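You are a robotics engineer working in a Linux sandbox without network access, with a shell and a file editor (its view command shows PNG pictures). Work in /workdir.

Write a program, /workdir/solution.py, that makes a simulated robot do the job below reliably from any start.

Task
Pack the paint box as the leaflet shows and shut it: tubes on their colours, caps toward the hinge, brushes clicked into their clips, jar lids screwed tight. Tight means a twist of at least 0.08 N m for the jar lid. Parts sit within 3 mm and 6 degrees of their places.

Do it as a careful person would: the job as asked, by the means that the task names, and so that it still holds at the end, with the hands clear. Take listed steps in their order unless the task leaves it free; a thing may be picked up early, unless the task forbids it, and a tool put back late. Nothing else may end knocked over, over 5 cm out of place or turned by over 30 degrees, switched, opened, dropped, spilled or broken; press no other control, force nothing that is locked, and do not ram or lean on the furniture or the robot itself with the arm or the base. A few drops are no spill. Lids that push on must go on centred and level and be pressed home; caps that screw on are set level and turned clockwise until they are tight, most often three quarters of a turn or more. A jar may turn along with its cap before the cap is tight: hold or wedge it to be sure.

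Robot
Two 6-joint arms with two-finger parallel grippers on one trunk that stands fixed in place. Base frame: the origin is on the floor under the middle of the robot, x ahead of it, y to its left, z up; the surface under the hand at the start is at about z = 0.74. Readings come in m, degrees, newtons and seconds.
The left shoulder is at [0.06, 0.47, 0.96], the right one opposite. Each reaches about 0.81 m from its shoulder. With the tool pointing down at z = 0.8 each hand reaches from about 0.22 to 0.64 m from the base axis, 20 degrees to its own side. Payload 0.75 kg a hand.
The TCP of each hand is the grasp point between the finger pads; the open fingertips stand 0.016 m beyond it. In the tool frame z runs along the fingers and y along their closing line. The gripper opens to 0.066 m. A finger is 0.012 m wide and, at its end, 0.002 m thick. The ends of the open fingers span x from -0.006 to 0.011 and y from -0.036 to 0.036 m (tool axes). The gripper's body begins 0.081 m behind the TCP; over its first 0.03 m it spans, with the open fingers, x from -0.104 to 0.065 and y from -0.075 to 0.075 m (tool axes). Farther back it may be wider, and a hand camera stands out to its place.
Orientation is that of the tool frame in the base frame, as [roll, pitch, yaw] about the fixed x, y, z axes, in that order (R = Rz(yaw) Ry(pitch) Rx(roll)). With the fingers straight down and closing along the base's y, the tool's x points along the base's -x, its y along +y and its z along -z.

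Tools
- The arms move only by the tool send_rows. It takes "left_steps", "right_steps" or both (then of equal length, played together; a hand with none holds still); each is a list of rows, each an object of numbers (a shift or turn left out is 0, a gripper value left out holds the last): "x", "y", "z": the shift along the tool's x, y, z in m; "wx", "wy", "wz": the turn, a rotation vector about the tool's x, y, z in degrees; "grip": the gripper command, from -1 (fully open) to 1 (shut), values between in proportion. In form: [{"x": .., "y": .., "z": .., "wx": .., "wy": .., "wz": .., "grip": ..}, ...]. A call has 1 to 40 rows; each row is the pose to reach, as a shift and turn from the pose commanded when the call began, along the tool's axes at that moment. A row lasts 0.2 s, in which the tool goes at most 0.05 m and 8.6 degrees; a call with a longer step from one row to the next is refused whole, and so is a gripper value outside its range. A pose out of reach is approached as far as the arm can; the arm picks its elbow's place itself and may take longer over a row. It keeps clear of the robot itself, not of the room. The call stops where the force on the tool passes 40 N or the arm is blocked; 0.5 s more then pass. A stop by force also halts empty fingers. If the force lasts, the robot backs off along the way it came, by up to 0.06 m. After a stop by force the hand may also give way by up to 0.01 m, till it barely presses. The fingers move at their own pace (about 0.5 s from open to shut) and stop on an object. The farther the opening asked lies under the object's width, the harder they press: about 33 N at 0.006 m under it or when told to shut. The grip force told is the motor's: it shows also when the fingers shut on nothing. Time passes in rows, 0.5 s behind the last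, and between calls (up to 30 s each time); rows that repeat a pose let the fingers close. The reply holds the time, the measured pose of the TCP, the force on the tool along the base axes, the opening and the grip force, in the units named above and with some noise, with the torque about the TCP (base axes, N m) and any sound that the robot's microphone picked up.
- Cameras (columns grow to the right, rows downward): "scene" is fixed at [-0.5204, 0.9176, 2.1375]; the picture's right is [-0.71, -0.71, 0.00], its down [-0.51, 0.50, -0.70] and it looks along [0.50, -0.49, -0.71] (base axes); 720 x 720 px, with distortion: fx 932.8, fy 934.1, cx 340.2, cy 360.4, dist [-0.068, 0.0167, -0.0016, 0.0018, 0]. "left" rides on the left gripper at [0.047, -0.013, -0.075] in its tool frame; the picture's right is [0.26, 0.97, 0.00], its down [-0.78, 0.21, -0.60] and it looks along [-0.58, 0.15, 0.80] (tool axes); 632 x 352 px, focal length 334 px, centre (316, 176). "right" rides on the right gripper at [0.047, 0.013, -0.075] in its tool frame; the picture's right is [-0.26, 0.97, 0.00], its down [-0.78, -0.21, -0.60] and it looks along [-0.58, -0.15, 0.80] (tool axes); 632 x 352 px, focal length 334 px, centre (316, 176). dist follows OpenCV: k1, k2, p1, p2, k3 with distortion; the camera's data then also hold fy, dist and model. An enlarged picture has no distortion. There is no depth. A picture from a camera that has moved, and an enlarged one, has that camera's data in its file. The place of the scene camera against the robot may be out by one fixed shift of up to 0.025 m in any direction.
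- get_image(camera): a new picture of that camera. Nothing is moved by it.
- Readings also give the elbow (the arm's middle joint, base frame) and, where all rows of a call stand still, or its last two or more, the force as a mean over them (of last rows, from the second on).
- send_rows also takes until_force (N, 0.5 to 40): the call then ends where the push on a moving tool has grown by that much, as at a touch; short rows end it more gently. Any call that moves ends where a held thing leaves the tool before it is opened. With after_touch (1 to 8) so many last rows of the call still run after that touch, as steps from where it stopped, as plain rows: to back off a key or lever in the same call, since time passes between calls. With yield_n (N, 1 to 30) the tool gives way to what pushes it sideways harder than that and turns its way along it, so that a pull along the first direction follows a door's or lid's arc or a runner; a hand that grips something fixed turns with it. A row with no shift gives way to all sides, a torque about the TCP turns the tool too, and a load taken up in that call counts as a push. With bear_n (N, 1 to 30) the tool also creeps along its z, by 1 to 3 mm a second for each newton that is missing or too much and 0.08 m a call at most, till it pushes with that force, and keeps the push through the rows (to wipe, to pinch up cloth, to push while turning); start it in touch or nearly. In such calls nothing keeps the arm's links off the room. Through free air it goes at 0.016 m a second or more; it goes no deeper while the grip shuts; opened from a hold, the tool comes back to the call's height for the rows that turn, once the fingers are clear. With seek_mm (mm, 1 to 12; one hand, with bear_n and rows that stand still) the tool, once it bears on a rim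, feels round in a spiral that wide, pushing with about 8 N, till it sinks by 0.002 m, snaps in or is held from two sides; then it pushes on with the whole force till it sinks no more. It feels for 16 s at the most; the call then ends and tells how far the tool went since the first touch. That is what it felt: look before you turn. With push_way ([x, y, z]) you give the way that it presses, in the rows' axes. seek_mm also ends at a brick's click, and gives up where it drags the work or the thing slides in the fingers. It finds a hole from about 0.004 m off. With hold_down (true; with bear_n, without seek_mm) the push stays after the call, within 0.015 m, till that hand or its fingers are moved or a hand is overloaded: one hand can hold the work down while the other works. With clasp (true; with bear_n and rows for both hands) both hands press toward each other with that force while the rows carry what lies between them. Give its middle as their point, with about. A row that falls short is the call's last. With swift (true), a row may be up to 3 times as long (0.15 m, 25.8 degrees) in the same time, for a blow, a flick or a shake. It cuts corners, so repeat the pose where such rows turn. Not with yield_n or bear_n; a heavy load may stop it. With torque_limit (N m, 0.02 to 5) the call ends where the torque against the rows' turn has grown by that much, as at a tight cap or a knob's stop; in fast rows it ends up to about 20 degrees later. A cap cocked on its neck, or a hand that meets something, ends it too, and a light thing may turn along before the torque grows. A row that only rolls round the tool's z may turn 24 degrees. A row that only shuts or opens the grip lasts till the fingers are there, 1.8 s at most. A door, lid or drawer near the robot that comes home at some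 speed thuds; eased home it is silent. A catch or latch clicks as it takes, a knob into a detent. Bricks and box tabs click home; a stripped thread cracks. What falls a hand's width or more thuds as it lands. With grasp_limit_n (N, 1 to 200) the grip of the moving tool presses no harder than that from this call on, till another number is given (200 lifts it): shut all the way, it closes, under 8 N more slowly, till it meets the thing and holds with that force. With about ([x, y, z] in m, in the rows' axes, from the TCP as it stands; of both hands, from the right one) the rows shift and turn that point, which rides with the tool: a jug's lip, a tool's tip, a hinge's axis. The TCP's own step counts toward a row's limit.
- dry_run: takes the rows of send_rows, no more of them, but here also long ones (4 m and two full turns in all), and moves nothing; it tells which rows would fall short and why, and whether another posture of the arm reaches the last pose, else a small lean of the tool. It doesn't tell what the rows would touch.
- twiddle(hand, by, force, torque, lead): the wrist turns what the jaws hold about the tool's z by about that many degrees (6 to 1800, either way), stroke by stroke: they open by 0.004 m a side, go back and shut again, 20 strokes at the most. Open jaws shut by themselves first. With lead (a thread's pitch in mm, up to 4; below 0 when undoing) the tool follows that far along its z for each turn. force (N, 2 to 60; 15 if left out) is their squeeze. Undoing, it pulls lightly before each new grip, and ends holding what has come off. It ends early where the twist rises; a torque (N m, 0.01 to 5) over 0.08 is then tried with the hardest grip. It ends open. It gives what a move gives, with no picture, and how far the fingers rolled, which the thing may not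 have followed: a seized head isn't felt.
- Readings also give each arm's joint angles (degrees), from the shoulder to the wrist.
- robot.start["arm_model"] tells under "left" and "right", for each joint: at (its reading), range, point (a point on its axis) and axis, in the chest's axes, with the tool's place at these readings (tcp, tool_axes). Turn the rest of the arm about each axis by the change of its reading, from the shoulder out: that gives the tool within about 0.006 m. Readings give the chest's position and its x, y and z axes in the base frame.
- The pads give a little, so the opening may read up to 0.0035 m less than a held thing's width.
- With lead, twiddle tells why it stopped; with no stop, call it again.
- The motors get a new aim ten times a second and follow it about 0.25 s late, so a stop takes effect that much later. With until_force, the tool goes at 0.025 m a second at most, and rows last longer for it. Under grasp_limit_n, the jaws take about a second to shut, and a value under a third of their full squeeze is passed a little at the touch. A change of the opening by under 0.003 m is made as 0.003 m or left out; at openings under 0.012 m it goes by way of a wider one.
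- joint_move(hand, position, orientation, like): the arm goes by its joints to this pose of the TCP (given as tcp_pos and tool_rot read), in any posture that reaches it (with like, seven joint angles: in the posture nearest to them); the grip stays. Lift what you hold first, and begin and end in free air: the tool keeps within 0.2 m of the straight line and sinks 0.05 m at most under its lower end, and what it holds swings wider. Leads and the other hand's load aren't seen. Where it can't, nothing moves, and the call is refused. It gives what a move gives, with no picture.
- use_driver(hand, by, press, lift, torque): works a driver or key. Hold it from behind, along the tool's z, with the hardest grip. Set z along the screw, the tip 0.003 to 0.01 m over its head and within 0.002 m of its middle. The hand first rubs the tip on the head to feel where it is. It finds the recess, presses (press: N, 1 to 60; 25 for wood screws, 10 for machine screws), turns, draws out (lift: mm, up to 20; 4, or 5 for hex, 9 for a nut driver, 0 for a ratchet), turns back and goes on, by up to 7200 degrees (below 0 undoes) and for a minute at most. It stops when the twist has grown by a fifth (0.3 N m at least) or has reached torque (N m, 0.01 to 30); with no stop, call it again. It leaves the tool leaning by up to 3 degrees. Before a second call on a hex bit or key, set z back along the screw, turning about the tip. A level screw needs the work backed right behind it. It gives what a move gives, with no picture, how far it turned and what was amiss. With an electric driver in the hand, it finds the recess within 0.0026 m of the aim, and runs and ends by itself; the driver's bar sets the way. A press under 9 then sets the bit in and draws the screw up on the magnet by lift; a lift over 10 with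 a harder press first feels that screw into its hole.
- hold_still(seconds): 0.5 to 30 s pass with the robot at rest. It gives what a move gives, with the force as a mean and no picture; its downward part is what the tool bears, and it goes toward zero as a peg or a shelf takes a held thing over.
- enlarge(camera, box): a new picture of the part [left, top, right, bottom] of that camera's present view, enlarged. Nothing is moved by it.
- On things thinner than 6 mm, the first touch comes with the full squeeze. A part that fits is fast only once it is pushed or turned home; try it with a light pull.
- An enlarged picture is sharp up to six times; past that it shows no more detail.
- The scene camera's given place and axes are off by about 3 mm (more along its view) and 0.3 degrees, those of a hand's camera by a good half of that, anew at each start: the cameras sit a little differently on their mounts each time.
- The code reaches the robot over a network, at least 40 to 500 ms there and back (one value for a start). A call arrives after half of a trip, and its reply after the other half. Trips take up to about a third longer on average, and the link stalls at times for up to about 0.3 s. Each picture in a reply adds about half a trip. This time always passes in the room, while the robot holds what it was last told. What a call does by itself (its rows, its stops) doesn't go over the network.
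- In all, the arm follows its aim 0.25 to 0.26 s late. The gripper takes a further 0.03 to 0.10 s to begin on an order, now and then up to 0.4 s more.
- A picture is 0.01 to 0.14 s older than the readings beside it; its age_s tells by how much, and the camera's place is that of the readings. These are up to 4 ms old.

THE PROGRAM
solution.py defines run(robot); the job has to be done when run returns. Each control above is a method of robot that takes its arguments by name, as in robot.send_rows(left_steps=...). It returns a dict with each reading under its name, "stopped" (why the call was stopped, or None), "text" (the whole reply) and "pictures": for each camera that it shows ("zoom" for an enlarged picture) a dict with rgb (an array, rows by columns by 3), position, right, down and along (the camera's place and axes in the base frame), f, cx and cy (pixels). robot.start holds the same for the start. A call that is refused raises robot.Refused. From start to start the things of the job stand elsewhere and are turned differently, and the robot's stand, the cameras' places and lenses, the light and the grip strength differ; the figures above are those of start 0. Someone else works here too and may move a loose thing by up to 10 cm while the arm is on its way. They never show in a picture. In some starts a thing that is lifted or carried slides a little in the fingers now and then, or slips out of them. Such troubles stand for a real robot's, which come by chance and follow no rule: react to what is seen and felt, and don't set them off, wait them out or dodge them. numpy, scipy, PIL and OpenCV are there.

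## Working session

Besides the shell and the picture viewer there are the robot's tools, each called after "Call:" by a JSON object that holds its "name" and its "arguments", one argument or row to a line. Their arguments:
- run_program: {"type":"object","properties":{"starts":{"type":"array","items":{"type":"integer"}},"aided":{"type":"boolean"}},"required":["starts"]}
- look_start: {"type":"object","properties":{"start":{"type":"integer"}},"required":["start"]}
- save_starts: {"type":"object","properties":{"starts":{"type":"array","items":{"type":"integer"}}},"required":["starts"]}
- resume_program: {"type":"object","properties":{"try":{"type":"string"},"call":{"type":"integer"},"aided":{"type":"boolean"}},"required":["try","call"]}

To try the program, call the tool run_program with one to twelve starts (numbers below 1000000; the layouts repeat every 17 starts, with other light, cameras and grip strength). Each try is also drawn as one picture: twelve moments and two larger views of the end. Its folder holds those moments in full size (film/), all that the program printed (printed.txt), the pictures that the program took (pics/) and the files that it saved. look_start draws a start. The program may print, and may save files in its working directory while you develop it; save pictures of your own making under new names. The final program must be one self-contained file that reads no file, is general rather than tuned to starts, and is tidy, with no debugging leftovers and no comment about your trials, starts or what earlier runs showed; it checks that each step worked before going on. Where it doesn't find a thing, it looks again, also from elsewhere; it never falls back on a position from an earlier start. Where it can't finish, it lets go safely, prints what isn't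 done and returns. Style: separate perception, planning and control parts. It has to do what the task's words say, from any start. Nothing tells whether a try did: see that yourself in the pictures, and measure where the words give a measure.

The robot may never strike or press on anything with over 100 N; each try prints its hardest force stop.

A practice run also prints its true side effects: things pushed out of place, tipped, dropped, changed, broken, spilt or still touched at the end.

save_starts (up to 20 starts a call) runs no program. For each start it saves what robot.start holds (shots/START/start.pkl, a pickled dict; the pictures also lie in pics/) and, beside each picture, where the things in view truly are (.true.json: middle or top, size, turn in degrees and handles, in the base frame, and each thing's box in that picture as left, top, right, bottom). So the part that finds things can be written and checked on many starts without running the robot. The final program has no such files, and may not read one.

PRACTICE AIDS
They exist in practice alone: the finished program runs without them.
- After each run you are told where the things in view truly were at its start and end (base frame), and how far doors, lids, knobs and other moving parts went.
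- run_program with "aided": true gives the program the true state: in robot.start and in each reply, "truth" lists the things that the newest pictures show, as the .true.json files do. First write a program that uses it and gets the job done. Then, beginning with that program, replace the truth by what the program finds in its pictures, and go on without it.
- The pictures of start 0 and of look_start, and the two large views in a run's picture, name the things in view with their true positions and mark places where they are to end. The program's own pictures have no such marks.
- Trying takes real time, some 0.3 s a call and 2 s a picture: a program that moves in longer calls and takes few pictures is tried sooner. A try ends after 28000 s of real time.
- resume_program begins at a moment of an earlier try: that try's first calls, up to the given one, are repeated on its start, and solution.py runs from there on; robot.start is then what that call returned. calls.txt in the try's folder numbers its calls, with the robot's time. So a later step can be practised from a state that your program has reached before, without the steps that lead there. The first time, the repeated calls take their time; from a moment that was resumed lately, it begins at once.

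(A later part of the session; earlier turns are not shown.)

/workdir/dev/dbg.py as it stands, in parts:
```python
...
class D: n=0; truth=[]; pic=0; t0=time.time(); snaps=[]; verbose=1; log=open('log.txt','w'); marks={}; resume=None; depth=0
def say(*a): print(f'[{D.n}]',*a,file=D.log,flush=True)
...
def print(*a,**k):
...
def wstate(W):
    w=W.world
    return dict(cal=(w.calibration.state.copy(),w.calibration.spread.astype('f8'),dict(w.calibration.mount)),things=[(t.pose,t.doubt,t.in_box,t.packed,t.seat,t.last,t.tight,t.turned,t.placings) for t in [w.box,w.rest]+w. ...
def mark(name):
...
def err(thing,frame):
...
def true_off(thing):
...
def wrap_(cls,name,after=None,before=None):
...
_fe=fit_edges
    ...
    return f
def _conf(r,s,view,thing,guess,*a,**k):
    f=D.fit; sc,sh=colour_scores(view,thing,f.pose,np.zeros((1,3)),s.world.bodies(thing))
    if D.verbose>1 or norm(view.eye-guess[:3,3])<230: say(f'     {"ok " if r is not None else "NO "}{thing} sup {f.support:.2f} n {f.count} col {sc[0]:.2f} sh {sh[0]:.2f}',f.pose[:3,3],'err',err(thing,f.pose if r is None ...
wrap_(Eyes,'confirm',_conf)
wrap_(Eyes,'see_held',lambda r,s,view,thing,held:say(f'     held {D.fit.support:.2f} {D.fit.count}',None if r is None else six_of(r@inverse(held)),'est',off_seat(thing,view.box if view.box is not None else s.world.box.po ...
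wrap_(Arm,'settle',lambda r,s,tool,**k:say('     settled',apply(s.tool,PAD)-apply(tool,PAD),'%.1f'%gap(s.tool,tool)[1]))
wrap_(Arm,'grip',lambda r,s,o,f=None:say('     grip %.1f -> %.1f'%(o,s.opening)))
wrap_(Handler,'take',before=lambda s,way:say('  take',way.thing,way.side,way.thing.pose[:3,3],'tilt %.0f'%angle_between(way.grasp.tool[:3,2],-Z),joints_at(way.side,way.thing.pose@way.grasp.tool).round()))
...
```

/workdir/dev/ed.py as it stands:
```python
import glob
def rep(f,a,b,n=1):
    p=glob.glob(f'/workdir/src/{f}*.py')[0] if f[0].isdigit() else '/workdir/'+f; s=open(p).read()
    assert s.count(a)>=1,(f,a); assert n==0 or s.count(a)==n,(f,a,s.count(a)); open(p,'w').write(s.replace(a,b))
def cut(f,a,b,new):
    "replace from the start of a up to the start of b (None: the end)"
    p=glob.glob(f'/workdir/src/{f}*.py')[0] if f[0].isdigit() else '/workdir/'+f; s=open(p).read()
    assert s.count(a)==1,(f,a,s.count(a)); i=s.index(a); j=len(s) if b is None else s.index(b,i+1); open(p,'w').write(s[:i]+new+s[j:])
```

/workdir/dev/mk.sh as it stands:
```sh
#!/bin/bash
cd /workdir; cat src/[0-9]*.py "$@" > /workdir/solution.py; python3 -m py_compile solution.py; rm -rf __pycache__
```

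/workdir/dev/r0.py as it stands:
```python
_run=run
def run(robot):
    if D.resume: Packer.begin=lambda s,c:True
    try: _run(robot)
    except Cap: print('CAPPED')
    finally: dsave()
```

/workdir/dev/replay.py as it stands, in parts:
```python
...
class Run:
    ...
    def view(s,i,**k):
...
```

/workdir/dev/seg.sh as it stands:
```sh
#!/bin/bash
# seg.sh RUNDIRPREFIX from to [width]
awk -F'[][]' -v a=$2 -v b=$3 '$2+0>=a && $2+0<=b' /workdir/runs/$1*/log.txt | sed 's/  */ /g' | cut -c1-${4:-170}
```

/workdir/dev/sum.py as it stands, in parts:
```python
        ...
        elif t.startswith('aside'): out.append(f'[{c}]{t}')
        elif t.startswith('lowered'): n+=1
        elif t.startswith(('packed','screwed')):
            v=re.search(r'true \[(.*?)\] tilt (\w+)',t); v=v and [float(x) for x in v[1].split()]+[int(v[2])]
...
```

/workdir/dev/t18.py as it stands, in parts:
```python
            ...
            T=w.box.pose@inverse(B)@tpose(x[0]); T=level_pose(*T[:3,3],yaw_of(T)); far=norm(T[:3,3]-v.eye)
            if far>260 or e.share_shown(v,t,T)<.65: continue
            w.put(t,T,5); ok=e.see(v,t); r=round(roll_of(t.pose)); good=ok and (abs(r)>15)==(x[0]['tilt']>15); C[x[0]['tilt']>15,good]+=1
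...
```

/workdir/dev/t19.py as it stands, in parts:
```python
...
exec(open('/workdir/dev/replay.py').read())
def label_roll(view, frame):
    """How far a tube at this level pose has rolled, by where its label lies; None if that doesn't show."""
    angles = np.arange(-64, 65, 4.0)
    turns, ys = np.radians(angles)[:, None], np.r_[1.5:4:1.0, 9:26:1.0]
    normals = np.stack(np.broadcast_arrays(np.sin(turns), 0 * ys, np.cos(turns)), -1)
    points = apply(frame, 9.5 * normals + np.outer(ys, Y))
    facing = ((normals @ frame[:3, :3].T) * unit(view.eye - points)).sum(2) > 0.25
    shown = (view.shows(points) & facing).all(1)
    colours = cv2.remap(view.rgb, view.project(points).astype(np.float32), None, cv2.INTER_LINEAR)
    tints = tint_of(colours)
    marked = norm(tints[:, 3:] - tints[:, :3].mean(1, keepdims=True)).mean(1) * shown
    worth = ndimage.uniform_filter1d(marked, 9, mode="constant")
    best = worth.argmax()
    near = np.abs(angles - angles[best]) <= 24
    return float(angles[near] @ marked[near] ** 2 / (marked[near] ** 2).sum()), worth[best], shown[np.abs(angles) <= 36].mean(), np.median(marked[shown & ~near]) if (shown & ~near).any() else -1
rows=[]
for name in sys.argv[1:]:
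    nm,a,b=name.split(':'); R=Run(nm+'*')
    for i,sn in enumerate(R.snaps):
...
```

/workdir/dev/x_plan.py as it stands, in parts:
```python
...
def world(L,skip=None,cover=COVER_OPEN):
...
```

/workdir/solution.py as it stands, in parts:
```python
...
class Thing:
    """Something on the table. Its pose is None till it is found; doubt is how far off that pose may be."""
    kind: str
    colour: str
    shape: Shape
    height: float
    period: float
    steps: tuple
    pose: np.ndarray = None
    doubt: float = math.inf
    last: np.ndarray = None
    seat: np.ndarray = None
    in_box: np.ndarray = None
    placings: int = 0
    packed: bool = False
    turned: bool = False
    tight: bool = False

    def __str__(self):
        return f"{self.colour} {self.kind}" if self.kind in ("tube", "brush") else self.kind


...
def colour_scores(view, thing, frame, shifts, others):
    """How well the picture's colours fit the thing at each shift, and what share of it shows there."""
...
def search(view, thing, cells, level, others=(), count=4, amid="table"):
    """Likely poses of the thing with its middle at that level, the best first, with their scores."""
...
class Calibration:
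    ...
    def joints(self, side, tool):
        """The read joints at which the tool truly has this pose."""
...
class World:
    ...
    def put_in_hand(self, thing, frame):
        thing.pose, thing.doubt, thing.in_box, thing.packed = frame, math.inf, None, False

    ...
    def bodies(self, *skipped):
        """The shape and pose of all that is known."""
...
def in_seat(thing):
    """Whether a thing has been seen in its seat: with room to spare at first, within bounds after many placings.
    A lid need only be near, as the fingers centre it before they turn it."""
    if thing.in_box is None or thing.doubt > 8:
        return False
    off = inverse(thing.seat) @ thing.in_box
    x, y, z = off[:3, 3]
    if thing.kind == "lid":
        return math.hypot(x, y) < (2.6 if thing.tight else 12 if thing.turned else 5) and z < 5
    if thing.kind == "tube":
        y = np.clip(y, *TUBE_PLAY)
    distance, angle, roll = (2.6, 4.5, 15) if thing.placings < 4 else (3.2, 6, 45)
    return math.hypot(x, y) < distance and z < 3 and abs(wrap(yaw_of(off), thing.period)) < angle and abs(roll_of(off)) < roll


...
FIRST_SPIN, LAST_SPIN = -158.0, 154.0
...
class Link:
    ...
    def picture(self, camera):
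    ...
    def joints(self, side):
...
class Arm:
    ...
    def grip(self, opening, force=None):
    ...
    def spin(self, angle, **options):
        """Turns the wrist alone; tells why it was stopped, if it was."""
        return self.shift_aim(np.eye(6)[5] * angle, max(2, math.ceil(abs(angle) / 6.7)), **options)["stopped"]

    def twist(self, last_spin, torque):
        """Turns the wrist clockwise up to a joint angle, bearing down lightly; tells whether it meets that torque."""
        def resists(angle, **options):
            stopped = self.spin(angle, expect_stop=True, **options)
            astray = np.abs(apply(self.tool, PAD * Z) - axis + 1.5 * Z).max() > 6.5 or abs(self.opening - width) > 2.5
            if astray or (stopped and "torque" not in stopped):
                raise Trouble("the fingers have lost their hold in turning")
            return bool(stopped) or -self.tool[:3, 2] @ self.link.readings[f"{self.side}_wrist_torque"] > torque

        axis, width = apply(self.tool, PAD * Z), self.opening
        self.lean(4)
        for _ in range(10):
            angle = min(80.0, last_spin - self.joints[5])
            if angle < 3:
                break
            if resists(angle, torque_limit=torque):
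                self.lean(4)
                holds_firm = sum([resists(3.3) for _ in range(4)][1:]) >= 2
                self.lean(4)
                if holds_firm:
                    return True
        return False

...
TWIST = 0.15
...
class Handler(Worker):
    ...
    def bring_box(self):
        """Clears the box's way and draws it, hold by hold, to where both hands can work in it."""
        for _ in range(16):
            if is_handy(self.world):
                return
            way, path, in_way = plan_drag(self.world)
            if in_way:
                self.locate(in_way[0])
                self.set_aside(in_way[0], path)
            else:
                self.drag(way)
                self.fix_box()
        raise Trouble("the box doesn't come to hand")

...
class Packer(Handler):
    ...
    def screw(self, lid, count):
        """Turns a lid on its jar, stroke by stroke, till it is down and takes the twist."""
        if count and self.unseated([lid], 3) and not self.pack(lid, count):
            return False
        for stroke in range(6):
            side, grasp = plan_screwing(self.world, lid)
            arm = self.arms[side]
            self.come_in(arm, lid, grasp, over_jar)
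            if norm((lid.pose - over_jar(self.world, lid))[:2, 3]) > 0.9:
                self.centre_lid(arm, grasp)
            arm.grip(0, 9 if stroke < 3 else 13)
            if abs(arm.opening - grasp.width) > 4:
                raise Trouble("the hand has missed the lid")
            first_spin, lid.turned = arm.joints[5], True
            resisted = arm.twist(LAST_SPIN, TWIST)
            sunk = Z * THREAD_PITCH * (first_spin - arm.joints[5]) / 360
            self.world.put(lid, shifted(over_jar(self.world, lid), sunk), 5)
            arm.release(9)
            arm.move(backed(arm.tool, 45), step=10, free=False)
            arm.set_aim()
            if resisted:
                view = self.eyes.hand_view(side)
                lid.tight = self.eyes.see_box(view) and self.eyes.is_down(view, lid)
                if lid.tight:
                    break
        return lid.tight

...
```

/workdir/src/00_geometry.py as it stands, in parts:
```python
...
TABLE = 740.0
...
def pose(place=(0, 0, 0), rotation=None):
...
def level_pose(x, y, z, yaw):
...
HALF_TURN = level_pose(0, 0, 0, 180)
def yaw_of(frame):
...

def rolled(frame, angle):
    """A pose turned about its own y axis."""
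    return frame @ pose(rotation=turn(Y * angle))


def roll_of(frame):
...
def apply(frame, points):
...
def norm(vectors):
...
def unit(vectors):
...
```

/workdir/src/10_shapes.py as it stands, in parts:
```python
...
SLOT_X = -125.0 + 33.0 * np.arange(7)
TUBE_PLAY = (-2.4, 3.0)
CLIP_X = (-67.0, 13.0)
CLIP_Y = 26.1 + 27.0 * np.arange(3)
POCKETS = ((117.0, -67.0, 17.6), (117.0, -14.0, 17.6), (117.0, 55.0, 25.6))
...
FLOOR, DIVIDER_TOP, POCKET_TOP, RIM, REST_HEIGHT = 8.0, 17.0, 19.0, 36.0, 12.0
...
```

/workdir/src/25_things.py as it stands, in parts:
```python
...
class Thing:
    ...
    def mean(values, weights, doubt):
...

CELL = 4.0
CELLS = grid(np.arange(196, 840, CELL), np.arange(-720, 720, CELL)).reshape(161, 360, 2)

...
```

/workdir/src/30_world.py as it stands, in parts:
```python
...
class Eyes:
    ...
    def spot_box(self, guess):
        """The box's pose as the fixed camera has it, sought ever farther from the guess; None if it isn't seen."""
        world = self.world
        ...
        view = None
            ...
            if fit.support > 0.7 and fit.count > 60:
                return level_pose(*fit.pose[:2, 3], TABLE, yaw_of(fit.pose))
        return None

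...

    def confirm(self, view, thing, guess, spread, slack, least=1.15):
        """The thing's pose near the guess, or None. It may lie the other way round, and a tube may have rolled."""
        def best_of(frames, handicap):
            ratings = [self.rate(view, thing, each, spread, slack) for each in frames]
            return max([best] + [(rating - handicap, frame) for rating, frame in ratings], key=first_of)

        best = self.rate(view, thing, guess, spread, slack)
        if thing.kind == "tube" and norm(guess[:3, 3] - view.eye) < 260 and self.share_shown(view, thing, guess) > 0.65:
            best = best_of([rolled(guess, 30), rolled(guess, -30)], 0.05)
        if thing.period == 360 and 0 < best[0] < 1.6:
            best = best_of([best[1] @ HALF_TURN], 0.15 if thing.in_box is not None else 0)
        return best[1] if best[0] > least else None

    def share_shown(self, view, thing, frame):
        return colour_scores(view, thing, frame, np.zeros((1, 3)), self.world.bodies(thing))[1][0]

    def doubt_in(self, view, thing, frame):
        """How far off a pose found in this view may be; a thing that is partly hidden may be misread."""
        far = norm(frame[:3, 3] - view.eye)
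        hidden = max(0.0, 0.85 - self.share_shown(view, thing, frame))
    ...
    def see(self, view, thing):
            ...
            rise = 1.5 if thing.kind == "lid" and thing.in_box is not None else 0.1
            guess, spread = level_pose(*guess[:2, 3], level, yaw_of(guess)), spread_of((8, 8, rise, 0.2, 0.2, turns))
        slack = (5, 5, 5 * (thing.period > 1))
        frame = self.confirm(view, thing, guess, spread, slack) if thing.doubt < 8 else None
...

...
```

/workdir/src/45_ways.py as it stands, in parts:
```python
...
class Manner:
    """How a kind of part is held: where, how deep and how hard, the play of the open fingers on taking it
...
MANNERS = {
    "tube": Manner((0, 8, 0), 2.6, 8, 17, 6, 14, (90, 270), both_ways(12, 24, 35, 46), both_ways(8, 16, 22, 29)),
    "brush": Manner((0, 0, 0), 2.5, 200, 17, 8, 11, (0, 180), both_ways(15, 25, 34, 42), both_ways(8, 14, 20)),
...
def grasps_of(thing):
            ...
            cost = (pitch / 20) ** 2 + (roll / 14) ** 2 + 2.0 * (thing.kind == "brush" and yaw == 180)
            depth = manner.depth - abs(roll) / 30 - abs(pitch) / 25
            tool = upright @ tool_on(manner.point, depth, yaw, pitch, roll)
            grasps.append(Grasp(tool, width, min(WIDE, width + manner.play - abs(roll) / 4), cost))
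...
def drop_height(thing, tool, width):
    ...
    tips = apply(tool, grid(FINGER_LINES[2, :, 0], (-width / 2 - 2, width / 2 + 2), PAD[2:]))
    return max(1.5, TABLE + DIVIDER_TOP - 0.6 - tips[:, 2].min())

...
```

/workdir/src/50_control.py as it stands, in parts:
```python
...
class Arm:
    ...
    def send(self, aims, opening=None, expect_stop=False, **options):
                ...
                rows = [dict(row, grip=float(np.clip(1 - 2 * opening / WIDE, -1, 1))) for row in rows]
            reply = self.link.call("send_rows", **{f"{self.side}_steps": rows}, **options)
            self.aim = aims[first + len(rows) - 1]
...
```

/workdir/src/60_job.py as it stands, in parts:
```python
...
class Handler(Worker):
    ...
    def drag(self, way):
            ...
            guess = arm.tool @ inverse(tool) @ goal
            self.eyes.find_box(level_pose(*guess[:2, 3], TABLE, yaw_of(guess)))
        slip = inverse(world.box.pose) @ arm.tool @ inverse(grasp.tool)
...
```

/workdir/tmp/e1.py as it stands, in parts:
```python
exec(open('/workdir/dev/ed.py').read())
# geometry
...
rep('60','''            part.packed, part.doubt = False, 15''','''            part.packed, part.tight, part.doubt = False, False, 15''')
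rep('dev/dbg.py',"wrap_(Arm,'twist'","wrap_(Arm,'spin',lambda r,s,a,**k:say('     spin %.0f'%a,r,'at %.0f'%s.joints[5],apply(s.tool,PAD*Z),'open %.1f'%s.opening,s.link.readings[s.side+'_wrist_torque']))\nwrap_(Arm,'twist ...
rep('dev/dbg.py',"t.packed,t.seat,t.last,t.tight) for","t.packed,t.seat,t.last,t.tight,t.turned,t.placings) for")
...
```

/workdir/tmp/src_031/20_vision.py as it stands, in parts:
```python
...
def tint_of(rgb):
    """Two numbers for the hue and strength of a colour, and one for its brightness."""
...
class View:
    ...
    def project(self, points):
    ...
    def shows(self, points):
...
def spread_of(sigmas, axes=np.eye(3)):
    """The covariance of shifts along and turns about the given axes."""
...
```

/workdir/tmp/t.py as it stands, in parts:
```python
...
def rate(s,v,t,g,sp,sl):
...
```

```bash
cd /workdir; cp -r src tmp/src_032; cat > tmp/e.py <<'EOF'
exec(open('/workdir/dev/ed.py').read())
rep('25','''CELL = 4.0
''','''def label_roll(view, frame):
    """How far a tube has rolled, by the side on which its label differs from the bare ring next to it;
    None if the label doesn't show."""
    frame, angles = levelled(frame), np.arange(-64, 65, 4.0)
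    normals = np.sin(np.radians(angles))[:, None, None] * X + np.cos(np.radians(angles))[:, None, None] * Z
    points = apply(frame, 9.5 * normals + np.outer(np.r_[1.5, 2.5, 3.5, 9:26], Y))
    facing = ((normals @ frame[:3, :3].T) * unit(view.eye - points)).sum(2) > 0.25
    shown = (view.shows(points) & facing).all(1)
    tints = tint_of(cv2.remap(view.rgb, view.project(points).astype(np.float32), None, cv2.INTER_LINEAR))
    marked = norm(tints[:, 3:] - tints[:, :3].mean(1, keepdims=True)).mean(1) * shown
    worth = ndimage.uniform_filter1d(marked, 9, mode="constant")
    if worth.max() < 0.12 or shown[np.abs(angles) <= 36].mean() < 0.85:
        return None
    return float(np.average(angles, weights=marked ** 2 * (np.abs(angles - angles[worth.argmax()]) <= 24)))


CELL = 4.0
''')
rep('00','''def rolled(frame, angle):''','''def levelled(frame, z=None):
    return level_pose(*frame[:2, 3], frame[2, 3] if z is None else z, yaw_of(frame))


def rolled(frame, angle):''')
cut('30','''    def confirm(self''','''    def share_shown(''','''    def confirm(self, view, thing, guess, spread, slack, least=1.15):
        """The thing's pose near the guess, or None. It may lie the other way round, and a tube may have rolled."""
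        rating, frame = self.rate(view, thing, guess, spread, slack)
        if thing.period == 360 and 0 < rating < 1.6:
            other_rating, other = self.rate(view, thing, frame @ HALF_TURN, spread, slack)
            if other_rating > rating + 0.15 * (thing.in_box is not None):
                rating, frame = other_rating, other
        if thing.kind == "tube" and norm(guess[:3, 3] - view.eye) < 260:
            rating, frame = self.best_roll(view, thing, frame if rating else guess, spread, slack)
        return frame if rating > least else None

    def best_roll(self, view, tube, frame, spread, slack):
        """Rates a tube on each of the sides that it can rest on, and picks one by its outline and its label."""
        fits = [self.rate(view, tube, rolled(levelled(frame), roll), spread, slack) for roll in RESTING_ROLLS]
        label = label_roll(view, max(fits, key=first_of)[1])
        likely, weight = (roll_of(frame), 0.1) if label is None else (np.clip(label, -30, 30), 0.3)
        return max(fits, key=lambda fit: fit[0] - weight * ((roll_of(fit[1]) - likely) / 30) ** 2 - 9 * (fit[0] == 0))

''')
rep('30','''            guess, spread = level_pose(*guess[:2, 3], level, yaw_of(guess)), spread_of((8, 8, rise, 0.2, 0.2, turns))
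''','''            roll = min(RESTING_ROLLS, key=lambda roll: abs(roll - roll_of(guess))) * (thing.kind == "tube")
            guess, spread = rolled(levelled(guess, level), roll), spread_of((8, 8, rise, 0.2, 0.2, turns))
''')
rep('10','''TUBE_PLAY = (-2.4, 3.0)
''','''TUBE_PLAY = (-2.4, 3.0)
RESTING_ROLLS = (0, 30, -30)
''')
rep('30','return level_pose(*fit.pose[:2, 3], TABLE, yaw_of(fit.pose))','return levelled(fit.pose, TABLE)')
rep('60','level_pose(*guess[:2, 3], TABLE, yaw_of(guess))','levelled(guess, TABLE)')
rep('45','"tube": Manner((0, 8, 0), 2.6,','"tube": Manner((0, 8, 0), 1.6,')
rep('45','return max(1.5, TABLE + DIVIDER_TOP - 0.6 - tips[:, 2].min())','return max(0.3, TABLE + DIVIDER_TOP - 1.5 - tips[:, 2].min())')
rep('45','''            depth = manner.depth - abs(roll) / 30 - abs(pitch) / 25
''','''            depth = max(min(manner.depth, 1.0), manner.depth - abs(roll) / 30 - abs(pitch) / 25)
''')
rep('dev/t18.py','if far>260 or e.share_shown(v,t,T)<.65: continue','if far>255 or e.share_shown(v,t,T)<.45: continue')
EOF
python3 tmp/e.py; (python3 dev/t18.py 032_start0:40:900 > tmp/o1.txt 2>&1 &  python3 dev/t18.py 031_start12:40:420 032_start12:40:250 > tmp/o2.txt 2>&1; wait); cat tmp/o1.txt tmp/o2.txt
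```

```text
032_start0 290 orange tube tilt 30 far 160 sh 0.61 True 0
032_start0 294 red tube tilt 30 far 123 sh 0.46 True 0
032_start0 300 orange tube tilt 30 far 142 sh 0.59 True 0
032_start0 322 orange tube tilt 30 far 165 sh 0.59 True 0
032_start0 322 red tube tilt 30 far 143 sh 0.62 True 0
032_start0 326 red tube tilt 30 far 130 sh 0.69 True 0
Counter({(False, True): 141, (True, True): 45, (True, False): 6})
031_start12 144 white tube tilt 30 far 168 sh 0.49 True 0
031_start12 158 white tube tilt 30 far 204 sh 0.46 True 0
031_start12 158 orange tube tilt 30 far 175 sh 0.81 False 0
031_start12 166 white tube tilt 30 far 195 sh 0.52 True 0
031_start12 275 orange tube tilt 30 far 150 sh 0.50 True 0
031_start12 302 orange tube tilt 30 far 166 sh 0.49 True 0
031_start12 317 orange tube tilt 30 far 188 sh 0.45 True 0
032_start12 168 orange tube tilt 0 far 184 sh 0.57 True 30
032_start12 178 orange tube tilt 0 far 165 sh 0.49 True 30
Counter({(False, True): 119, (True, True): 29, (True, False): 7, (False, False): 2})
```

```bash
cd /workdir; grep -n "screw" runs/032_start12/log.txt | cut -c1-120; dev/seg.sh 032_start12 440 560 150 | grep "spin\|twist\|screw\|is_down\|PRINT\|grip\|!" | sed 's/send_rows//' | cut -c1-135
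```

```text
326:[423] ===== screw 0 t=710 real=563
370:[475]   screwed True [ 0.1  1.2 -5.5  0. ] tilt 0
390:[500] ===== screw 0 t=848 real=691
432:[548] ===== screw 1 t=949 real=786
452:[569]   screwed True [-0.   1.2 -5.5  0. ] tilt 0
[447] grip 0.0 -> 33.0
[449] spin 80 None at -79 [311.8 -45.4 783.8] open 33.0 [-0.03, 0.04, 0.02]
[450] spin 80 None at 1 [311.5 -45.6 783.3] open 33.0 [0.12, -0.12, 0.03]
[451] spin 80 None at 81 [310.9 -45.8 782.9] open 33.0 [0.18, -0.06, 0.06]
[452] spin 73 None at 154 [311.3 -46.1 783.1] open 33.0 [0.29, -0.09, 0.02]
[452] twist False spin 154 tips [311.6 -42.9 783.1]
[453] grip 42.0 -> 42.0
[462] grip 0.0 -> 32.7
[464] spin 80 None at -80 [310.7 -44.8 779.8] open 32.7 [0.41, -0.27, 0.13]
[465] spin 80 None at 0 [310.4 -47.3 779.5] open 33.0 [0.26, -0.11, 0.19]
[467] spin 3 None at 3 [309.8 -47.9 779.4] open 32.7 [0.18, -0.14, 0.24]
[468] spin 3 None at 6 [309.2 -48.4 779.5] open 32.4 [0.22, -0.12, 0.22]
[469] spin 3 None at 9 [308.5 -48.5 778.7] open 32.4 [-0.29, 0.13, 0.29]
[470] spin 3 None at 13 [308.2 -48.6 778.3] open 32.4 [-0.32, 0.1, 0.22]
[471] twist True spin 12 tips [305.9 -51. 778.3]
[472] grip 41.4 -> 41.4
[475] is_down True 1.00 [116.9 -66.8 41.2] [ 0.1 1.2 -5.5 0. ] tilt 0
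[475] screwed True [ 0.1 1.2 -5.5 0. ] tilt 0
[484] grip 0.0 -> 32.4
[497] grip 42.4 -> 42.6
[500] ===== screw 0 t=848 real=691
[507] grip 0.0 -> 33.0
[509] spin 80 None at -79 [362.6 -42.4 785.9] open 33.0 [-0.13, 0.12, 0.02]
[510] spin 80 None at 1 [364. -43.1 785.8] open 33.0 [-0.18, 0.17, 0.04]
[511] spin 80 None at 81 [363.7 -43.3 785.7] open 33.0 [0.01, 0.05, 0.02]
[512] spin 73 None at 154 [363.6 -44. 785.1] open 33.0 [0.2, -0.14, 0.02]
[512] twist False spin 154 tips [364.1 -40.9 785.1]
[513] grip 42.0 -> 42.0
[522] grip 0.0 -> 33.0
[524] spin 80 None at -79 [361.4 -42.7 781.5] open 33.0 [0.05, -0.16, 0.09]
[525] spin 80 None at 0 [363.7 -44.2 781.7] open 33.0 [-0.07, -0.02, 0.1]
[526] spin 80 None at 81 [362. -44.2 781.5] open 33.3 [0.24, -0.08, 0.03]
[527] spin 73 None at 154 [361.9 -45.6 781.2] open 33.3 [-0.08, -0.01, 0.07]
[527] twist False spin 154 tips [362.5 -42.4 781.1]
[528] grip 42.3 -> 42.3
[539] grip 0.0 -> 33.0
[541] spin 80 None at -80 [362.8 -42.9 781.4] open 33.0 [-0.19, 0.18, 0.11]
[542] spin 80 None at 1 [361.8 -46.6 780.5] open 32.7 [0.02, 0.1, 0.05]
[543] !  ['stopped in row 7 (right hand): the torque grew by the amount asked; the commanded pose is now the measured one']
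[543] spin 80 stopped in row 7 (right hand): the torque grew by the amount asked; the commanded pose is now the measured one at 38 [352
[543] PRINT Trying anew: the fingers have lost their hold in turning.
[543] recover resisted = arm.twist(LAST_SPIN, TWIST) File "solution.py", line 2585, in g r=f(s,*a,**k) File "solution.py", line 1988, i
[545] grip 32.6 -> 32.7
[548] ===== screw 1 t=949 real=786
[557] grip 0.0 -> 33.0
[559] !  ['stopped in row 4 (right hand): the torque grew by the amount asked; the commanded pose is now the measured one']
[559] spin 80 stopped in row 4 (right hand): the torque grew by the amount asked; the commanded pose is now the measured one at -143 [3
```

```bash
cd /workdir; cat > tmp/e.py <<'EOF'
exec(open('/workdir/dev/ed.py').read())
rep('25','    turned: bool = False','    strokes: int = 0')
rep('30','12 if thing.turned else 5','12 if thing.strokes else 5')
rep('30','thing.pose, thing.doubt, thing.in_box, thing.packed = frame, math.inf, None, False','thing.pose, thing.doubt, thing.in_box, thing.packed, thing.strokes = frame, math.inf, None, False, 0')
rep('50','def twist(self, last_spin, torque):','def twist(self, last_spin, torque, stride):')
rep('50','''        for _ in range(10):
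            angle = min(80.0, last_spin''','''        for _ in range(16):
            angle = min(stride, last_spin''')
rep('50','max(2, math.ceil(abs(angle) / 6.7))','max(2, min(8, math.ceil(abs(angle) / 3.3)), math.ceil(abs(angle) / 6.7))')
rep('60','for stroke in range(6):','for _ in range(6):')
rep('60','''            arm.grip(0, 9 if stroke < 3 else 13)
''','''            force, stride = (9, 80) if lid.strokes < 2 else (13, 26)
            arm.grip(0, force)
''')
rep('60','''            first_spin, lid.turned = arm.joints[5], True
            resisted = arm.twist(LAST_SPIN, TWIST)''','''            first_spin, lid.strokes = arm.joints[5], lid.strokes + 1
            resisted = arm.twist(LAST_SPIN, TWIST, stride)''')
rep('dev/dbg.py','t.turned','t.strokes',0)
cut('dev/dbg.py','def _conf(','wrap_(Eyes,\'confirm\'','''def _conf(r,s,view,thing,guess,*a,**k):
    f=D.fit if r is None else _fe(view,thing.shape,r,spread_of([.01]*6),s.world.bodies(thing)); sc,sh=colour_scores(view,thing,f.pose,np.zeros((1,3)),s.world.bodies(thing))
    if D.verbose>1 or norm(view.eye-guess[:3,3])<230: say(f'     {"ok " if r is not None else "NO "}{thing} sup {f.support:.2f} n {f.count} col {sc[0]:.2f} sh {sh[0]:.2f}',f.pose[:3,3],'err',err(thing,f.pose),*((round(roll_of(f.pose)),label_roll(view,f.pose)) if thing.kind=='tube' else ()))
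def _lg(r,s,arm):
    if r.kind=='tube' and D.truth: s.link.picture(arm.side); say('  released',true_off(r))
wrap_(Handler,'let_go',_lg)
''')
rep('dev/sum.py',"elif t.startswith('lowered'): n+=1","elif t.startswith('lowered'): n+=1\n        elif t.startswith('released') and not re.search(r'tilt [0-4]$',t): out.append(f'[{c}]'+re.sub(' +',' ',t))")
EOF
python3 tmp/e.py; dev/mk.sh dev/dbg.py dev/r0.py; python3 -c "import ast;ast.parse(open('/workdir/solution.py').read())"
```

```text
(no output)
```

Call:
{"name": "run_program", "arguments": {
  "starts": [3,5,6,11],
  "aided": true
}}

```text
start 3: the program ran to its end; ended at 1906 s after 806 calls; force stops 0; side effects: pochade cap0 on the floor; picture: runs/033_start3/film.png
truly, at the start (base frame, m): paint box middle [0.561, -0.004, 0.758], turned -173.0 degrees; white paint tube middle [0.458, 0.234, 0.749], turned 89.0 degrees; yellow paint tube middle [0.554, 0.324, 0.749], turned -40.0 degrees; orange paint tube middle [0.596, 0.493, 0.749], turned -97.0 degrees; red paint tube middle [0.314, -0.095, 0.749], turned 165.0 degrees; purple paint tube middle [0.41, 0.369, 0.749], turned 103.0 degrees; blue paint tube middle [0.308, 0.095, 0.749], turned -151.0 degrees; green paint tube middle [0.331, 0.276, 0.749], turned -134.0 degrees; wax jar middle [0.485, -0.438, 0.758], turned -57.0 degrees; wax jar middle [0.549, -0.436, 0.758], turned 127.0 degrees; tack tin middle [0.293, -0.447, 0.759], turned -173.0 degrees; red paint brush middle [0.422, -0.303, 0.756], turned 8.0 degrees; blue paint brush middle [0.413, -0.236, 0.756], turned 8.0 degrees; black paint brush middle [0.418, -0.269, 0.757], turned 8.0 degrees; jar lid middle [0.585, -0.326, 0.745], turned 90.0 degrees; jar lid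 middle [0.266, -0.325, 0.745], turned -40.0 degrees
truly, at the end (base frame, m): paint box middle [0.36, 0.043, 0.758], turned -84.0 degrees; white paint tube middle [0.307, 0.163, 0.757], turned -84.0 degrees; yellow paint tube middle [0.311, 0.131, 0.757], turned -84.0 degrees; orange paint tube middle [0.314, 0.098, 0.757], turned -84.0 degrees; red paint tube middle [0.318, 0.065, 0.757], turned -84.0 degrees; purple paint tube middle [0.32, 0.032, 0.757], turned -84.0 degrees; blue paint tube middle [0.322, -0.001, 0.757], turned -84.0 degrees; green paint tube middle [0.327, -0.033, 0.757], turned -84.0 degrees; wax jar middle [0.316, -0.079, 0.766], turned -176.0 degrees; wax jar middle [0.369, -0.073, 0.766], turned 6.0 degrees; tack tin middle [0.437, -0.067, 0.767], turned -84.0 degrees; red paint brush middle [0.394, 0.074, 0.765], turned -84.0 degrees; blue paint brush middle [0.421, 0.077, 0.766], turned -84.0 degrees; black paint brush middle [0.448, 0.08, 0.766], turned -84.0 degrees; jar lid middle [-0.167, 0.44, 0.005], turned 13.0 degrees; jar lid middle [0.316, -0.079, 0.782], turned -122.0 degrees
truly, parts that move: paint box lid turns from 0 (shut) to 105 (open) degrees: 105 at the start, 105 to 105 on the way, 105 at the end
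CAPPED
calls 806 pics 265 real 1549 cpu 204 sim 1905.8

start 5: the program ran to its end; ended at 1867 s after 839 calls; force stops 0; side effects: none; picture: runs/033_start5/film.png
truly, at the start (base frame, m): paint box middle [0.577, 0.017, 0.758], turned 1.0 degrees; white paint tube middle [0.412, 0.216, 0.749], turned 100.0 degrees; yellow paint tube middle [0.282, 0.181, 0.749], turned 171.0 degrees; orange paint tube middle [0.572, 0.386, 0.749], turned 87.0 degrees; red paint tube middle [0.369, 0.29, 0.749], turned -59.0 degrees; purple paint tube middle [0.481, 0.502, 0.749], turned 37.0 degrees; blue paint tube middle [0.573, 0.249, 0.749], turned -110.0 degrees; green paint tube middle [0.373, 0.39, 0.749], turned -52.0 degrees; wax jar middle [0.353, -0.377, 0.758], turned 18.0 degrees; wax jar middle [0.514, -0.483, 0.758], turned 159.0 degrees; tack tin middle [0.539, -0.358, 0.759], turned 46.0 degrees; red paint brush middle [0.369, -0.254, 0.756], turned -6.0 degrees; blue paint brush middle [0.376, -0.187, 0.756], turned -6.0 degrees; black paint brush middle [0.373, -0.221, 0.757], turned -6.0 degrees; jar lid middle [0.44, -0.521, 0.745], turned 172.0 degrees; jar lid middle [0.519, -0.285, 0.745], turned -13.0 degrees
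truly, at the end (base frame, m): paint box middle [0.354, 0.034, 0.758], turned -88.0 degrees; white paint tube middle [0.309, 0.156, 0.757], turned -88.0 degrees; yellow paint tube middle [0.309, 0.123, 0.757], turned -88.0 degrees; red paint brush middle [0.39, 0.062, 0.765], turned -88.0 degrees; blue paint brush middle [0.417, 0.063, 0.766], turned -88.0 degrees
The paint box is packed and shut.
calls 839 pics 219 real 1668 cpu 209 sim 1867.1

start 6: the program ran to its end; ended at 232 s after 69 calls; force stops 0; side effects: none; picture: runs/033_start6/film.png
truly, at the start (base frame, m): paint box middle [0.526, -0.043, 0.758], turned 91.0 degrees; white paint tube middle [0.485, 0.179, 0.749], turned 145.0 degrees; yellow paint tube middle [0.268, 0.076, 0.749], turned 176.0 degrees; orange paint tube middle [0.679, 0.295, 0.749], turned 105.0 degrees; red paint tube middle [0.317, 0.188, 0.749], turned 111.0 degrees; purple paint tube middle [0.406, 0.473, 0.749], turned 7.0 degrees; blue paint tube middle [0.492, 0.297, 0.749], turned -136.0 degrees; green paint tube middle [0.335, 0.346, 0.749], turned -71.0 degrees; wax jar middle [0.386, -0.562, 0.758], turned 105.0 degrees; wax jar middle [0.513, -0.474, 0.758], turned -96.0 degrees; tack tin middle [0.511, -0.403, 0.759], turned -52.0 degrees; red paint brush middle [0.515, -0.321, 0.756], turned -10.0 degrees; blue paint brush middle [0.526, -0.255, 0.756], turned -10.0 degrees; black paint brush middle [0.521, -0.288, 0.757], turned -10.0 degrees; jar lid middle [0.37, -0.348, 0.745], turned -89.0 degrees; paint box lid middle [0.357, -0.047, 0.879], turned to 105.0 degrees (shut 0.0, open 105.0)
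truly, at the end (base frame, m): paint box middle [0.526, -0.043, 0.758], turned 91.0 degrees; white paint tube middle [0.485, 0.179, 0.749], turned 145.0 degrees; yellow paint tube middle [0.268, 0.076, 0.749], turned 176.0 degrees; orange paint tube middle [0.679, 0.295, 0.749], turned 105.0 degrees; red paint tube middle [0.317, 0.188, 0.749], turned 111.0 degrees; purple paint tube middle [0.406, 0.473, 0.749], turned 7.0 degrees; blue paint tube middle [0.492, 0.297, 0.749], turned -136.0 degrees; green paint tube middle [0.335, 0.346, 0.749], turned -71.0 degrees; wax jar middle [0.386, -0.562, 0.758], turned 105.0 degrees; wax jar middle [0.513, -0.474, 0.758], turned -96.0 degrees; tack tin middle [0.511, -0.403, 0.759], turned -52.0 degrees; red paint brush middle [0.515, -0.321, 0.756], turned -10.0 degrees; blue paint brush middle [0.526, -0.255, 0.756], turned -10.0 degrees; black paint brush middle [0.521, -0.288, 0.757], turned -10.0 degrees; jar lid middle [0.37, -0.348, 0.745], turned -89.0 degrees; paint box lid middle [0.357, -0.047, 0.879], turned to 105.0 degrees (shut 0.0, open 105.0)
truly, parts that move: paint box lid turns from 0 (shut) to 105 (open) degrees: 105 at the start, 105 to 105 on the way, 105 at the end
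CAPPED
calls 69 pics 30 real 238 cpu 83 sim 231.6

start 11: the program ran to its end; ended at 1317 s after 664 calls; force stops 0; side effects: none; picture: runs/033_start11/film.png
truly, at the start (base frame, m): paint box middle [0.449, 0.127, 0.758], turned -89.0 degrees; white paint tube middle [0.42, 0.483, 0.749], turned 83.0 degrees; yellow paint tube middle [0.263, 0.429, 0.749], turned -90.0 degrees; orange paint tube middle [0.461, 0.353, 0.749], turned 169.0 degrees; red paint tube middle [0.33, 0.359, 0.749], turned -119.0 degrees; purple paint tube middle [0.282, 0.598, 0.749], turned 167.0 degrees; blue paint tube middle [0.291, 0.494, 0.749], turned 91.0 degrees; green paint tube middle [0.519, 0.429, 0.749], turned -4.0 degrees; wax jar middle [0.332, -0.314, 0.758], turned -159.0 degrees; wax jar middle [0.494, -0.344, 0.758], turned 71.0 degrees; tack tin middle [0.451, -0.258, 0.759], turned 113.0 degrees; red paint brush middle [0.349, -0.166, 0.756], turned -19.0 degrees; blue paint brush middle [0.37, -0.102, 0.756], turned -19.0 degrees; black paint brush middle [0.36, -0.134, 0.757], turned -19.0 degrees; jar lid middle [0.511, -0.185, 0.745], turned 126.0 degrees; jar lid middle [0.269, -0.141, 0.745], turned -56.0 degrees
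truly, at the end (base frame, m): paint box middle [0.355, 0.119, 0.758], turned -89.0 degrees; white paint tube middle [0.314, 0.244, 0.757], turned -89.0 degrees; yellow paint tube middle [0.313, 0.211, 0.757], turned -89.0 degrees; orange paint tube middle [0.314, 0.178, 0.757], turned -89.0 degrees; red paint tube middle [0.314, 0.144, 0.757], turned -90.0 degrees; purple paint tube middle [0.315, 0.111, 0.757], turned -89.0 degrees; blue paint tube middle [0.316, 0.079, 0.757], turned -89.0 degrees; green paint tube middle [0.316, 0.045, 0.757], turned -89.0 degrees; wax jar middle [0.301, 0.001, 0.766], turned 91.0 degrees; wax jar middle [0.353, 0.002, 0.766], turned 91.0 degrees; red paint brush middle [0.392, 0.147, 0.765], turned -89.0 degrees; jar lid middle [0.301, 0.001, 0.782], turned 35.0 degrees; jar lid middle [0.353, 0.002, 0.782], turned -144.0 degrees
The paint box is packed and shut.
calls 664 pics 170 real 1211 cpu 113 sim 1316.4
```

```bash
cd /workdir; python3 dev/sum.py 033 3500
```

```text
033_start11 ready t=91 | [47]survey lid | [69]drag [371.5 123.1] -89 | [370]x3 packed tin True (array([-0.1, 0.3, -0. , 0.5]), 0) true [-0.8 0.3 0. 0. ] tilt 0 | [413]x5 packed jar True (array([ 0.7, -0.4, -0. , 0.6]), 0) true [0. 0.2 0. 0. ] tilt 0 | [445]x3 packed jar True (array([ 0.5, -0.4, 0. , -1.8]), 0) true [-0. 0.3 0. 0. ] tilt 0 | [538]survey  | shut True | [664]The paint box is packed and shut. | [664]calls 664 pics 170 real 1211 cpu 113 sim 1316.4 

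033_start3 ready t=96 | [38]survey  | [38]aside red tube | [55]aside blue tube | [99]drag [492.7 -21. ] -142 | [131]drag [371.7 40.7] -84 | [205]!the red tube is not where it was. | [281]x1 packed blue tube True (array([ 0.9, -2.4, -0. , 0.2]), 0) true [-0.2 -2.3 -0.5 0. ] tilt 0 | [451]!the box is not to be seen. | [582]x1 packed lid True (array([ 3.3, 3.3, -2.1, 0.3]), 0) true [ 2.7 3.8 -0.5 0. ] tilt 21 | [591]heard: thud'] | [593]!the hand has missed the lid. | [635]survey lid | [643]!the lid is not to be found. | [680]survey lid | [686]!the lid is not to be found. | [718]survey lid | [725]!the lid is not to be found. | [757]survey lid | [764]!the lid is not to be found. | [798]survey lid | [806]!the lid is not to be found. | [806]CAPPED | [806]calls 806 pics 265 real 1549 cpu 204 sim 1905.8 

033_start5 ready t=118 | [51]survey orange tube,black brush | [51]aside white tube | [95]stopped in row 4 (left hand): the held thing left the tool; the commanded pose is now  | [95]!stopped in row 4 (left hand): the held thing left the tool; the commanded pose is now the measured one. | [119]drag [373.5 44. ] -89 | [155]!the yellow tube is not where it was. | [178]left hand out of reach, approached as far as the arm can: row 2 (row 2: the arm would  | [178]!a pose was out of reach. | [236]survey black brush | [270]stopped in row 8 (left hand): the held thing left the tool; the commanded pose is now  | [270]!stopped in row 8 (left hand): the held thing left the tool; the commanded pose is now the measured one. | [423]!the box has been moved. | [459]stopped in row 4 (right hand): the held thing left the tool; the commanded pose is now | [474]survey  | [522]!the tin is not where it was. | [533]!the tin is not where it was. | [573]x3 packed tin True (array([ 0. , 0.7, -0. , -0.1]),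 0) true [-0.6 1.3 0. 0. ] tilt 0 | shut True | [839]The paint box is packed and shut. | [839]calls 839 pics 219 real 1668 cpu 209 sim 1867.1 

033_start6 ready t=94 | [48]survey  | [48]!there is no way to bring the box to hand. | [51]!there is no way to bring the box to hand. | [54]!there is no way to bring the box to hand. | [57]!there is no way to bring the box to hand. | [60]!there is no way to bring the box to hand. | [63]!there is no way to bring the box to hand. | [66]!there is no way to bring the box to hand. | [69]!there is no way to bring the box to hand. | [69]CAPPED | [69]calls 69 pics 30 real 238 cpu 83 sim 231.6 
```

```bash
cd /workdir; dev/seg.sh 033_start3 555 596 200 | grep -v "boxfit None" | cut -c1-200
```

```text
[555] twist True spin -72 tips [317.2 -82. 780.5]
[556] grip 42.1 -> 42.1
[559] boxfit right 0.93 329 [ 0.1 -0.3 0. 0. -0. -0. ] err [ 1.2 -1.4 0. -0.6]
[559] is_down True 0.83 [116.9 -67.2 41.8] [-0.3 -0.2 -5.5 0. ] tilt 0
[559] screwed True [-0.3 -0.2 -5.5 0. ] tilt 0
[559] ===== pack lid 0 t=1107 real=986
[559] take lid right [ 584.1 -329.7 745. ] tilt 0 [ 15. 53. 63. -0. 64. -15.]
[561] ok lid sup 1.00 n 64 col 0.78 sh 1.00 [ 584. -330.1 745. ] err [-1. -4.1 0. -0.3]
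[562] settled [-0.3 -1.1 0.1] 0.1
[563] ok lid sup 1.00 n 84 col 0.79 sh 1.00 [ 584.2 -330.1 745. ] err [-0.8 -4.1 0. -0.3]
[566] settled [1. 1.4 0.8] 0.5
[567] grip 0.0 -> 32.8
[571] boxfit right 0.95 318 [-0.3 0.1 0.2 0. 0. -0. ] err [ 1.5 -0.9 0.2 -0.6]
[571] held 1.00 75 [-0.9 -0.4 -0.6 0. -0. -0. ] est [-0.3 1.1 44.3 0.2] true [-0.7 0.1 45.5 0. ] tilt 1
[572] settled [ 0. 0.1 -0.2] 0.3
[573] boxfit right 0.96 340 [ 0. -0.1 0.2 0.1 -0.1 0. ] err [ 1.4 -1.2 0.2 -0.6]
[573] held 0.95 65 [ 0.1 0.1 -0.1 0. -0. -0. ] est [-0.3 0.1 11.7 -0.1] true [-0.8 -0.9 12.5 0. ] tilt 1
[576] settled [0.9 1.4 0.3] 0.3
[578] lowered True [0.6 1.1 0.7]
[579] grip 42.8 -> 42.9
[582] boxfit right 0.90 492 [ 0.7 -0.6 -0.8 -0.1 -0.1 -0.1] err [ 1. -1.9 -0.8 -0.6]
[582] ok lid sup 0.79 n 52 col 0.80 sh 1.00 [372.7 -77.9 785.4] err [-0.3 -1.9 -1.6 -0.3]
[582] packed lid True (array([ 3.3, 3.3, -2.1, 0.3]), 0) true [ 2.7 3.8 -0.5 0. ] tilt 21
[582] ===== screw 0 t=1142 real=1017
[584] boxfit right 0.91 376 [ 0.2 -0. 0. 0. -0. -0.1] err [ 1.5 -1.5 0. -0.7]
[584] ok lid sup 0.86 n 57 col 0.82 sh 1.00 [373.6 -77.9 786. ] err [ 0.6 -1.9 -1. -0.3]
[585] settled [ 0.3 0.5 -0.5] 0.3
[586] boxfit right 0.89 334 [-0.1 0.1 0.2 0. -0. -0. ] err [ 1.5 -1.2 0.2 -0.6]
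[586] ok lid sup 0.79 n 76 col 0.83 sh 1.00 [373.4 -77.5 787.1] err [ 0.4 -1.5 0.1 -0.3]
[587] settled [0.4 0.7 0.5] 0.2
[589] spin 90 None at -72 [369.5 -75. 787.9] open 53.8 [-0.18, 0.15, 0.01]
[590] grip 0.0 -> 33.1
[591] ! send_rows ['heard: thud']
[591] grip 53.6 -> 53.8
[592] spin -90 None at -162 [370. -74.8 788.4] open 53.8 [-0.04, 0.08, -0.05]
[593] grip 0.0 -> 0.0
[593] PRINT Trying anew: the hand has missed the lid.
[593] recover Traceback (most recent call last): File "solution.py", line 2342, in attempt if step(*arguments, count): ~~~~^^^^^^^^^^^^^^^^^^^ File "solution.py", line 2613, in g r=f(s,*a,**k) File "s
[595] grip 8.0 -> 8.2
```

```bash
cd /workdir; dev/seg.sh 033_start3 440 456 260 | cut -c1-260; echo; dev/seg.sh 033_start5 88 100 260; echo;  dev/seg.sh 033_start5 172 182 300
```

```text
[440] boxfit right 0.96 314 [ 0.2 -0.2 -0.1 0. 0. 0. ] err [ 1.3 -2.4 -0.1 -0.5]
[440] ok jar sup 0.89 n 125 col 0.63 sh 0.98 [316.5 -80.1 766. ] err [-0.5 -2.1 -0. 0.7]
[440] packed jar True (array([ 0.2, -0. , -0. , 0.3]), 0) true [-0.2 0.8 0. -1. ] tilt 0
[440] ===== pack jar 0 t=877 real=772
[440] take jar right [ 549. -440.2 758. ] tilt 0 [ 4. 42. 83. -0. 55. -32.]
[442] ok jar sup 0.92 n 120 col 0.83 sh 0.98 [ 547.3 -438.8 758. ] err [-1.7 -2.8 0. 0.5]
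[443] settled [-0.4 -0.5 0. ] 0.1
[444] ok jar sup 0.90 n 197 col 0.81 sh 1.00 [ 547.6 -439.4 758.1] err [-1.4 -3.4 0.1 -0.3]
[446] settled [-0.8 0.1 -0.4] 0.2
[447] grip 0.0 -> 33.1
[450] boxfit None 0.66 492 [-2.5 -1.7 0.5 0.1 0.6 0.5] err [-0.4 0.3 0.5 -0.1]
[450] boxfit None 0.21 543 [-1.5 3.3 0. 0. 0.1 2.4] err [135.2 43.8 0. 33.8]
[451] boxfit None 0.17 614 [-8.4 -6.2 0. 0. 0.1 0.5] err [119.1 43.6 0. 28.5]
[451] PRINT Trying anew: the box is not to be seen.
[451] recover @ inverse(arm.held), Z * HOVER)) ~~~~~~~~~~^^^^^^^^^^^^^^^^^^^^^^^^^^^^^^^^^^^^^^^^^^^^^^^^^^^ File "solution.py", line 2155, in hover if not self.eyes.find_box(): ~~~~~~~~~~~~~~~~~~^^ File "solution.py", line 2613, in g r=f(s,*a,**k) File "solut
[455] boxfit None 0.88 512 [-0.1 -0.5 3.7 -0.2 0.2 1.1] err [ 1.1 -2. 3.7 0.5]

[88] boxfit None 0.85 523 [-0.8 11.8 0.5 -0. -0.1 5.9] err [-0.5 -3.3 0.5 0.2]
[88] box moved [488.8 50.4]
[90] boxfit None 0.86 422 [-3.2 12.1 0.8 -0.1 -0. 6.4] err [-0.5 -2.5 0.8 0.5]
[90] box moved [460.7 55.3]
[92] boxfit None 0.90 424 [-2.9 12.7 1.5 -0.1 0. 6.2] err [-1.4 -1.8 1.5 0.5]
[92] box moved [432.3 55.9]
[94] boxfit None 0.93 457 [-1. 11.2 1.7 -0.1 0. 4.2] err [-1.5 -2.1 1.7 -0. ]
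[94] box moved [400. 50.7]
[95] ! send_rows ['stopped in row 4 (left hand): the held thing left the tool; the commanded pose is now the measured one']
[95] PRINT Trying anew: stopped in row 4 (left hand): the held thing left the tool; the commanded pose is now the measured one.
[95] recover ptions) ~~~~~~~~~~~^^^^^^^^^^^^^^^^^^^^^^^^^^^^^^^^^^^^^ File "solution.py", line 1935, in follow reply = self.send(aims + aims[-1:], opening, **options) File "solution.py", line 1902, in send raise Trouble(reply["stopped"] or "a pose was out of r
[96] grip 8.0 -> 8.0
[100] boxfit None 0.93 472 [ 2.4 -10. 1.6 -0.1 0.1 -5. ] err [-1.1 -2.3 1.6 -0.1]
[100] box moved [390.6 46.6]
[100] ===== pack white tube 1 t=358 real=319
[100] drag left [ 7. -16. 10.5] 1 [370. 40.] -90

[172] settled [ 0.8 0.2 -0.3] 0.3
[173] grip 0.0 -> 20.4
[176] boxfit None 0.88 428 [-0.2 -0.2 1.4 -0.1 0.1 0.2] err [-0.2 -0.8 1.4 -0.3]
[177] boxfit left 0.97 418 [ 0.9 0.1 0.2 0.1 -0. 0.2] err [ 0. -1.9 0.2 -0.3]
[177] held 0.87 366 [ 0.2 0.3 0.7 -0.1 0.1 0.9] est [-0.7 -0.3 42.7 -0.7] true [-1.4 0.3 43.5 -1. ] tilt 3
[178] ! send_rows ["left hand out of reach, approached as far as the arm can: row 2 (row 2: the arm would meet the robot's body; short by 0.006 m and 0.0 degrees)"]
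[178] PRINT Trying anew: a pose was out of reach.
[178] recover on.py", line 1951, in move return self.follow(path, step=max(step, 25), **options) ~~~~~~~~~~~^^^^^^^^^^^^^^^^^^^^^^^^^^^^^^^^^^^^^ File "solution.py", line 1935, in follow reply = self.send(aims + aims[-1:], opening, **options) File "solution.py", line 1902, in send raise Trouble(repl
[182] boxfit None 0.88 401 [ 0.1 0.2 1.3 -0.1 0.1 0.1] err [ 0. -1. 1.3 -0.3]
```

```bash
cd /workdir; W=lid,jar python3 dev/pics.py 033_start3 571 573 582 584 586 600; python3 - <<'EOF'
import re
L=open('/workdir/runs/033_start3/calls.txt').read().split('\n')
for l in L:
    m=re.match(r'\s*(\d+)',l)
    if m and 574<=int(m[1])<=592: print(l[:230])
EOF
```

```text
571 [('wax jar', [316, -79, 766], -176.0, 0), ('wax jar', [369, -73, 766], 5.0, 0), ('jar lid', [369, -73, 833], 50.0, 1), ('jar lid', [316, -79, 782], -122.0, 0)]
573 [('wax jar', [316, -79, 766], -176.0, 0), ('wax jar', [369, -73, 766], 5.0, 0), ('jar lid', [368, -73, 800], 50.0, 1), ('jar lid', [316, -79, 782], -122.0, 0)]
582 [('wax jar', [316, -79, 766], -176.0, 0), ('wax jar', [369, -73, 766], 6.0, 0), ('jar lid', [373, -76, 787], 29.0, 21), ('jar lid', [316, -79, 782], -122.0, 0)]
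584 [('wax jar', [316, -79, 766], -176.0, 0), ('wax jar', [369, -73, 766], 6.0, 0), ('jar lid', [373, -76, 787], 29.0, 21), ('jar lid', [316, -79, 782], -122.0, 0)]
586 [('wax jar', [316, -79, 766], -176.0, 0), ('wax jar', [369, -73, 766], 6.0, 0), ('jar lid', [373, -76, 787], 29.0, 21), ('jar lid', [316, -79, 782], -122.0, 0)]
600 [('wax jar', [316, -79, 766], -176.0, 0), ('wax jar', [369, -73, 766], 6.0, 0), ('jar lid', [-167, 440, 5], 13.0, 180), ('jar lid', [316, -79, 782], -122.0, 0)]
574 1131.4 s send_rows
575 1132.6 s send_rows
576 1133.8 s send_rows
577 1135.3 s send_rows
578 1136.7 s send_rows
579 1138.1 s send_rows
580 1140.0 s send_rows
581 1142.0 s send_rows
582 1142.3 s get_image
583 1149.9 s send_rows
584 1150.2 s get_image
585 1152.5 s send_rows
586 1152.7 s get_image
587 1154.6 s send_rows
588 1155.8 s send_rows
589 1159.6 s send_rows
590 1162.2 s send_rows
591 1163.5 s send_rows
592 1167.3 s send_rows
```

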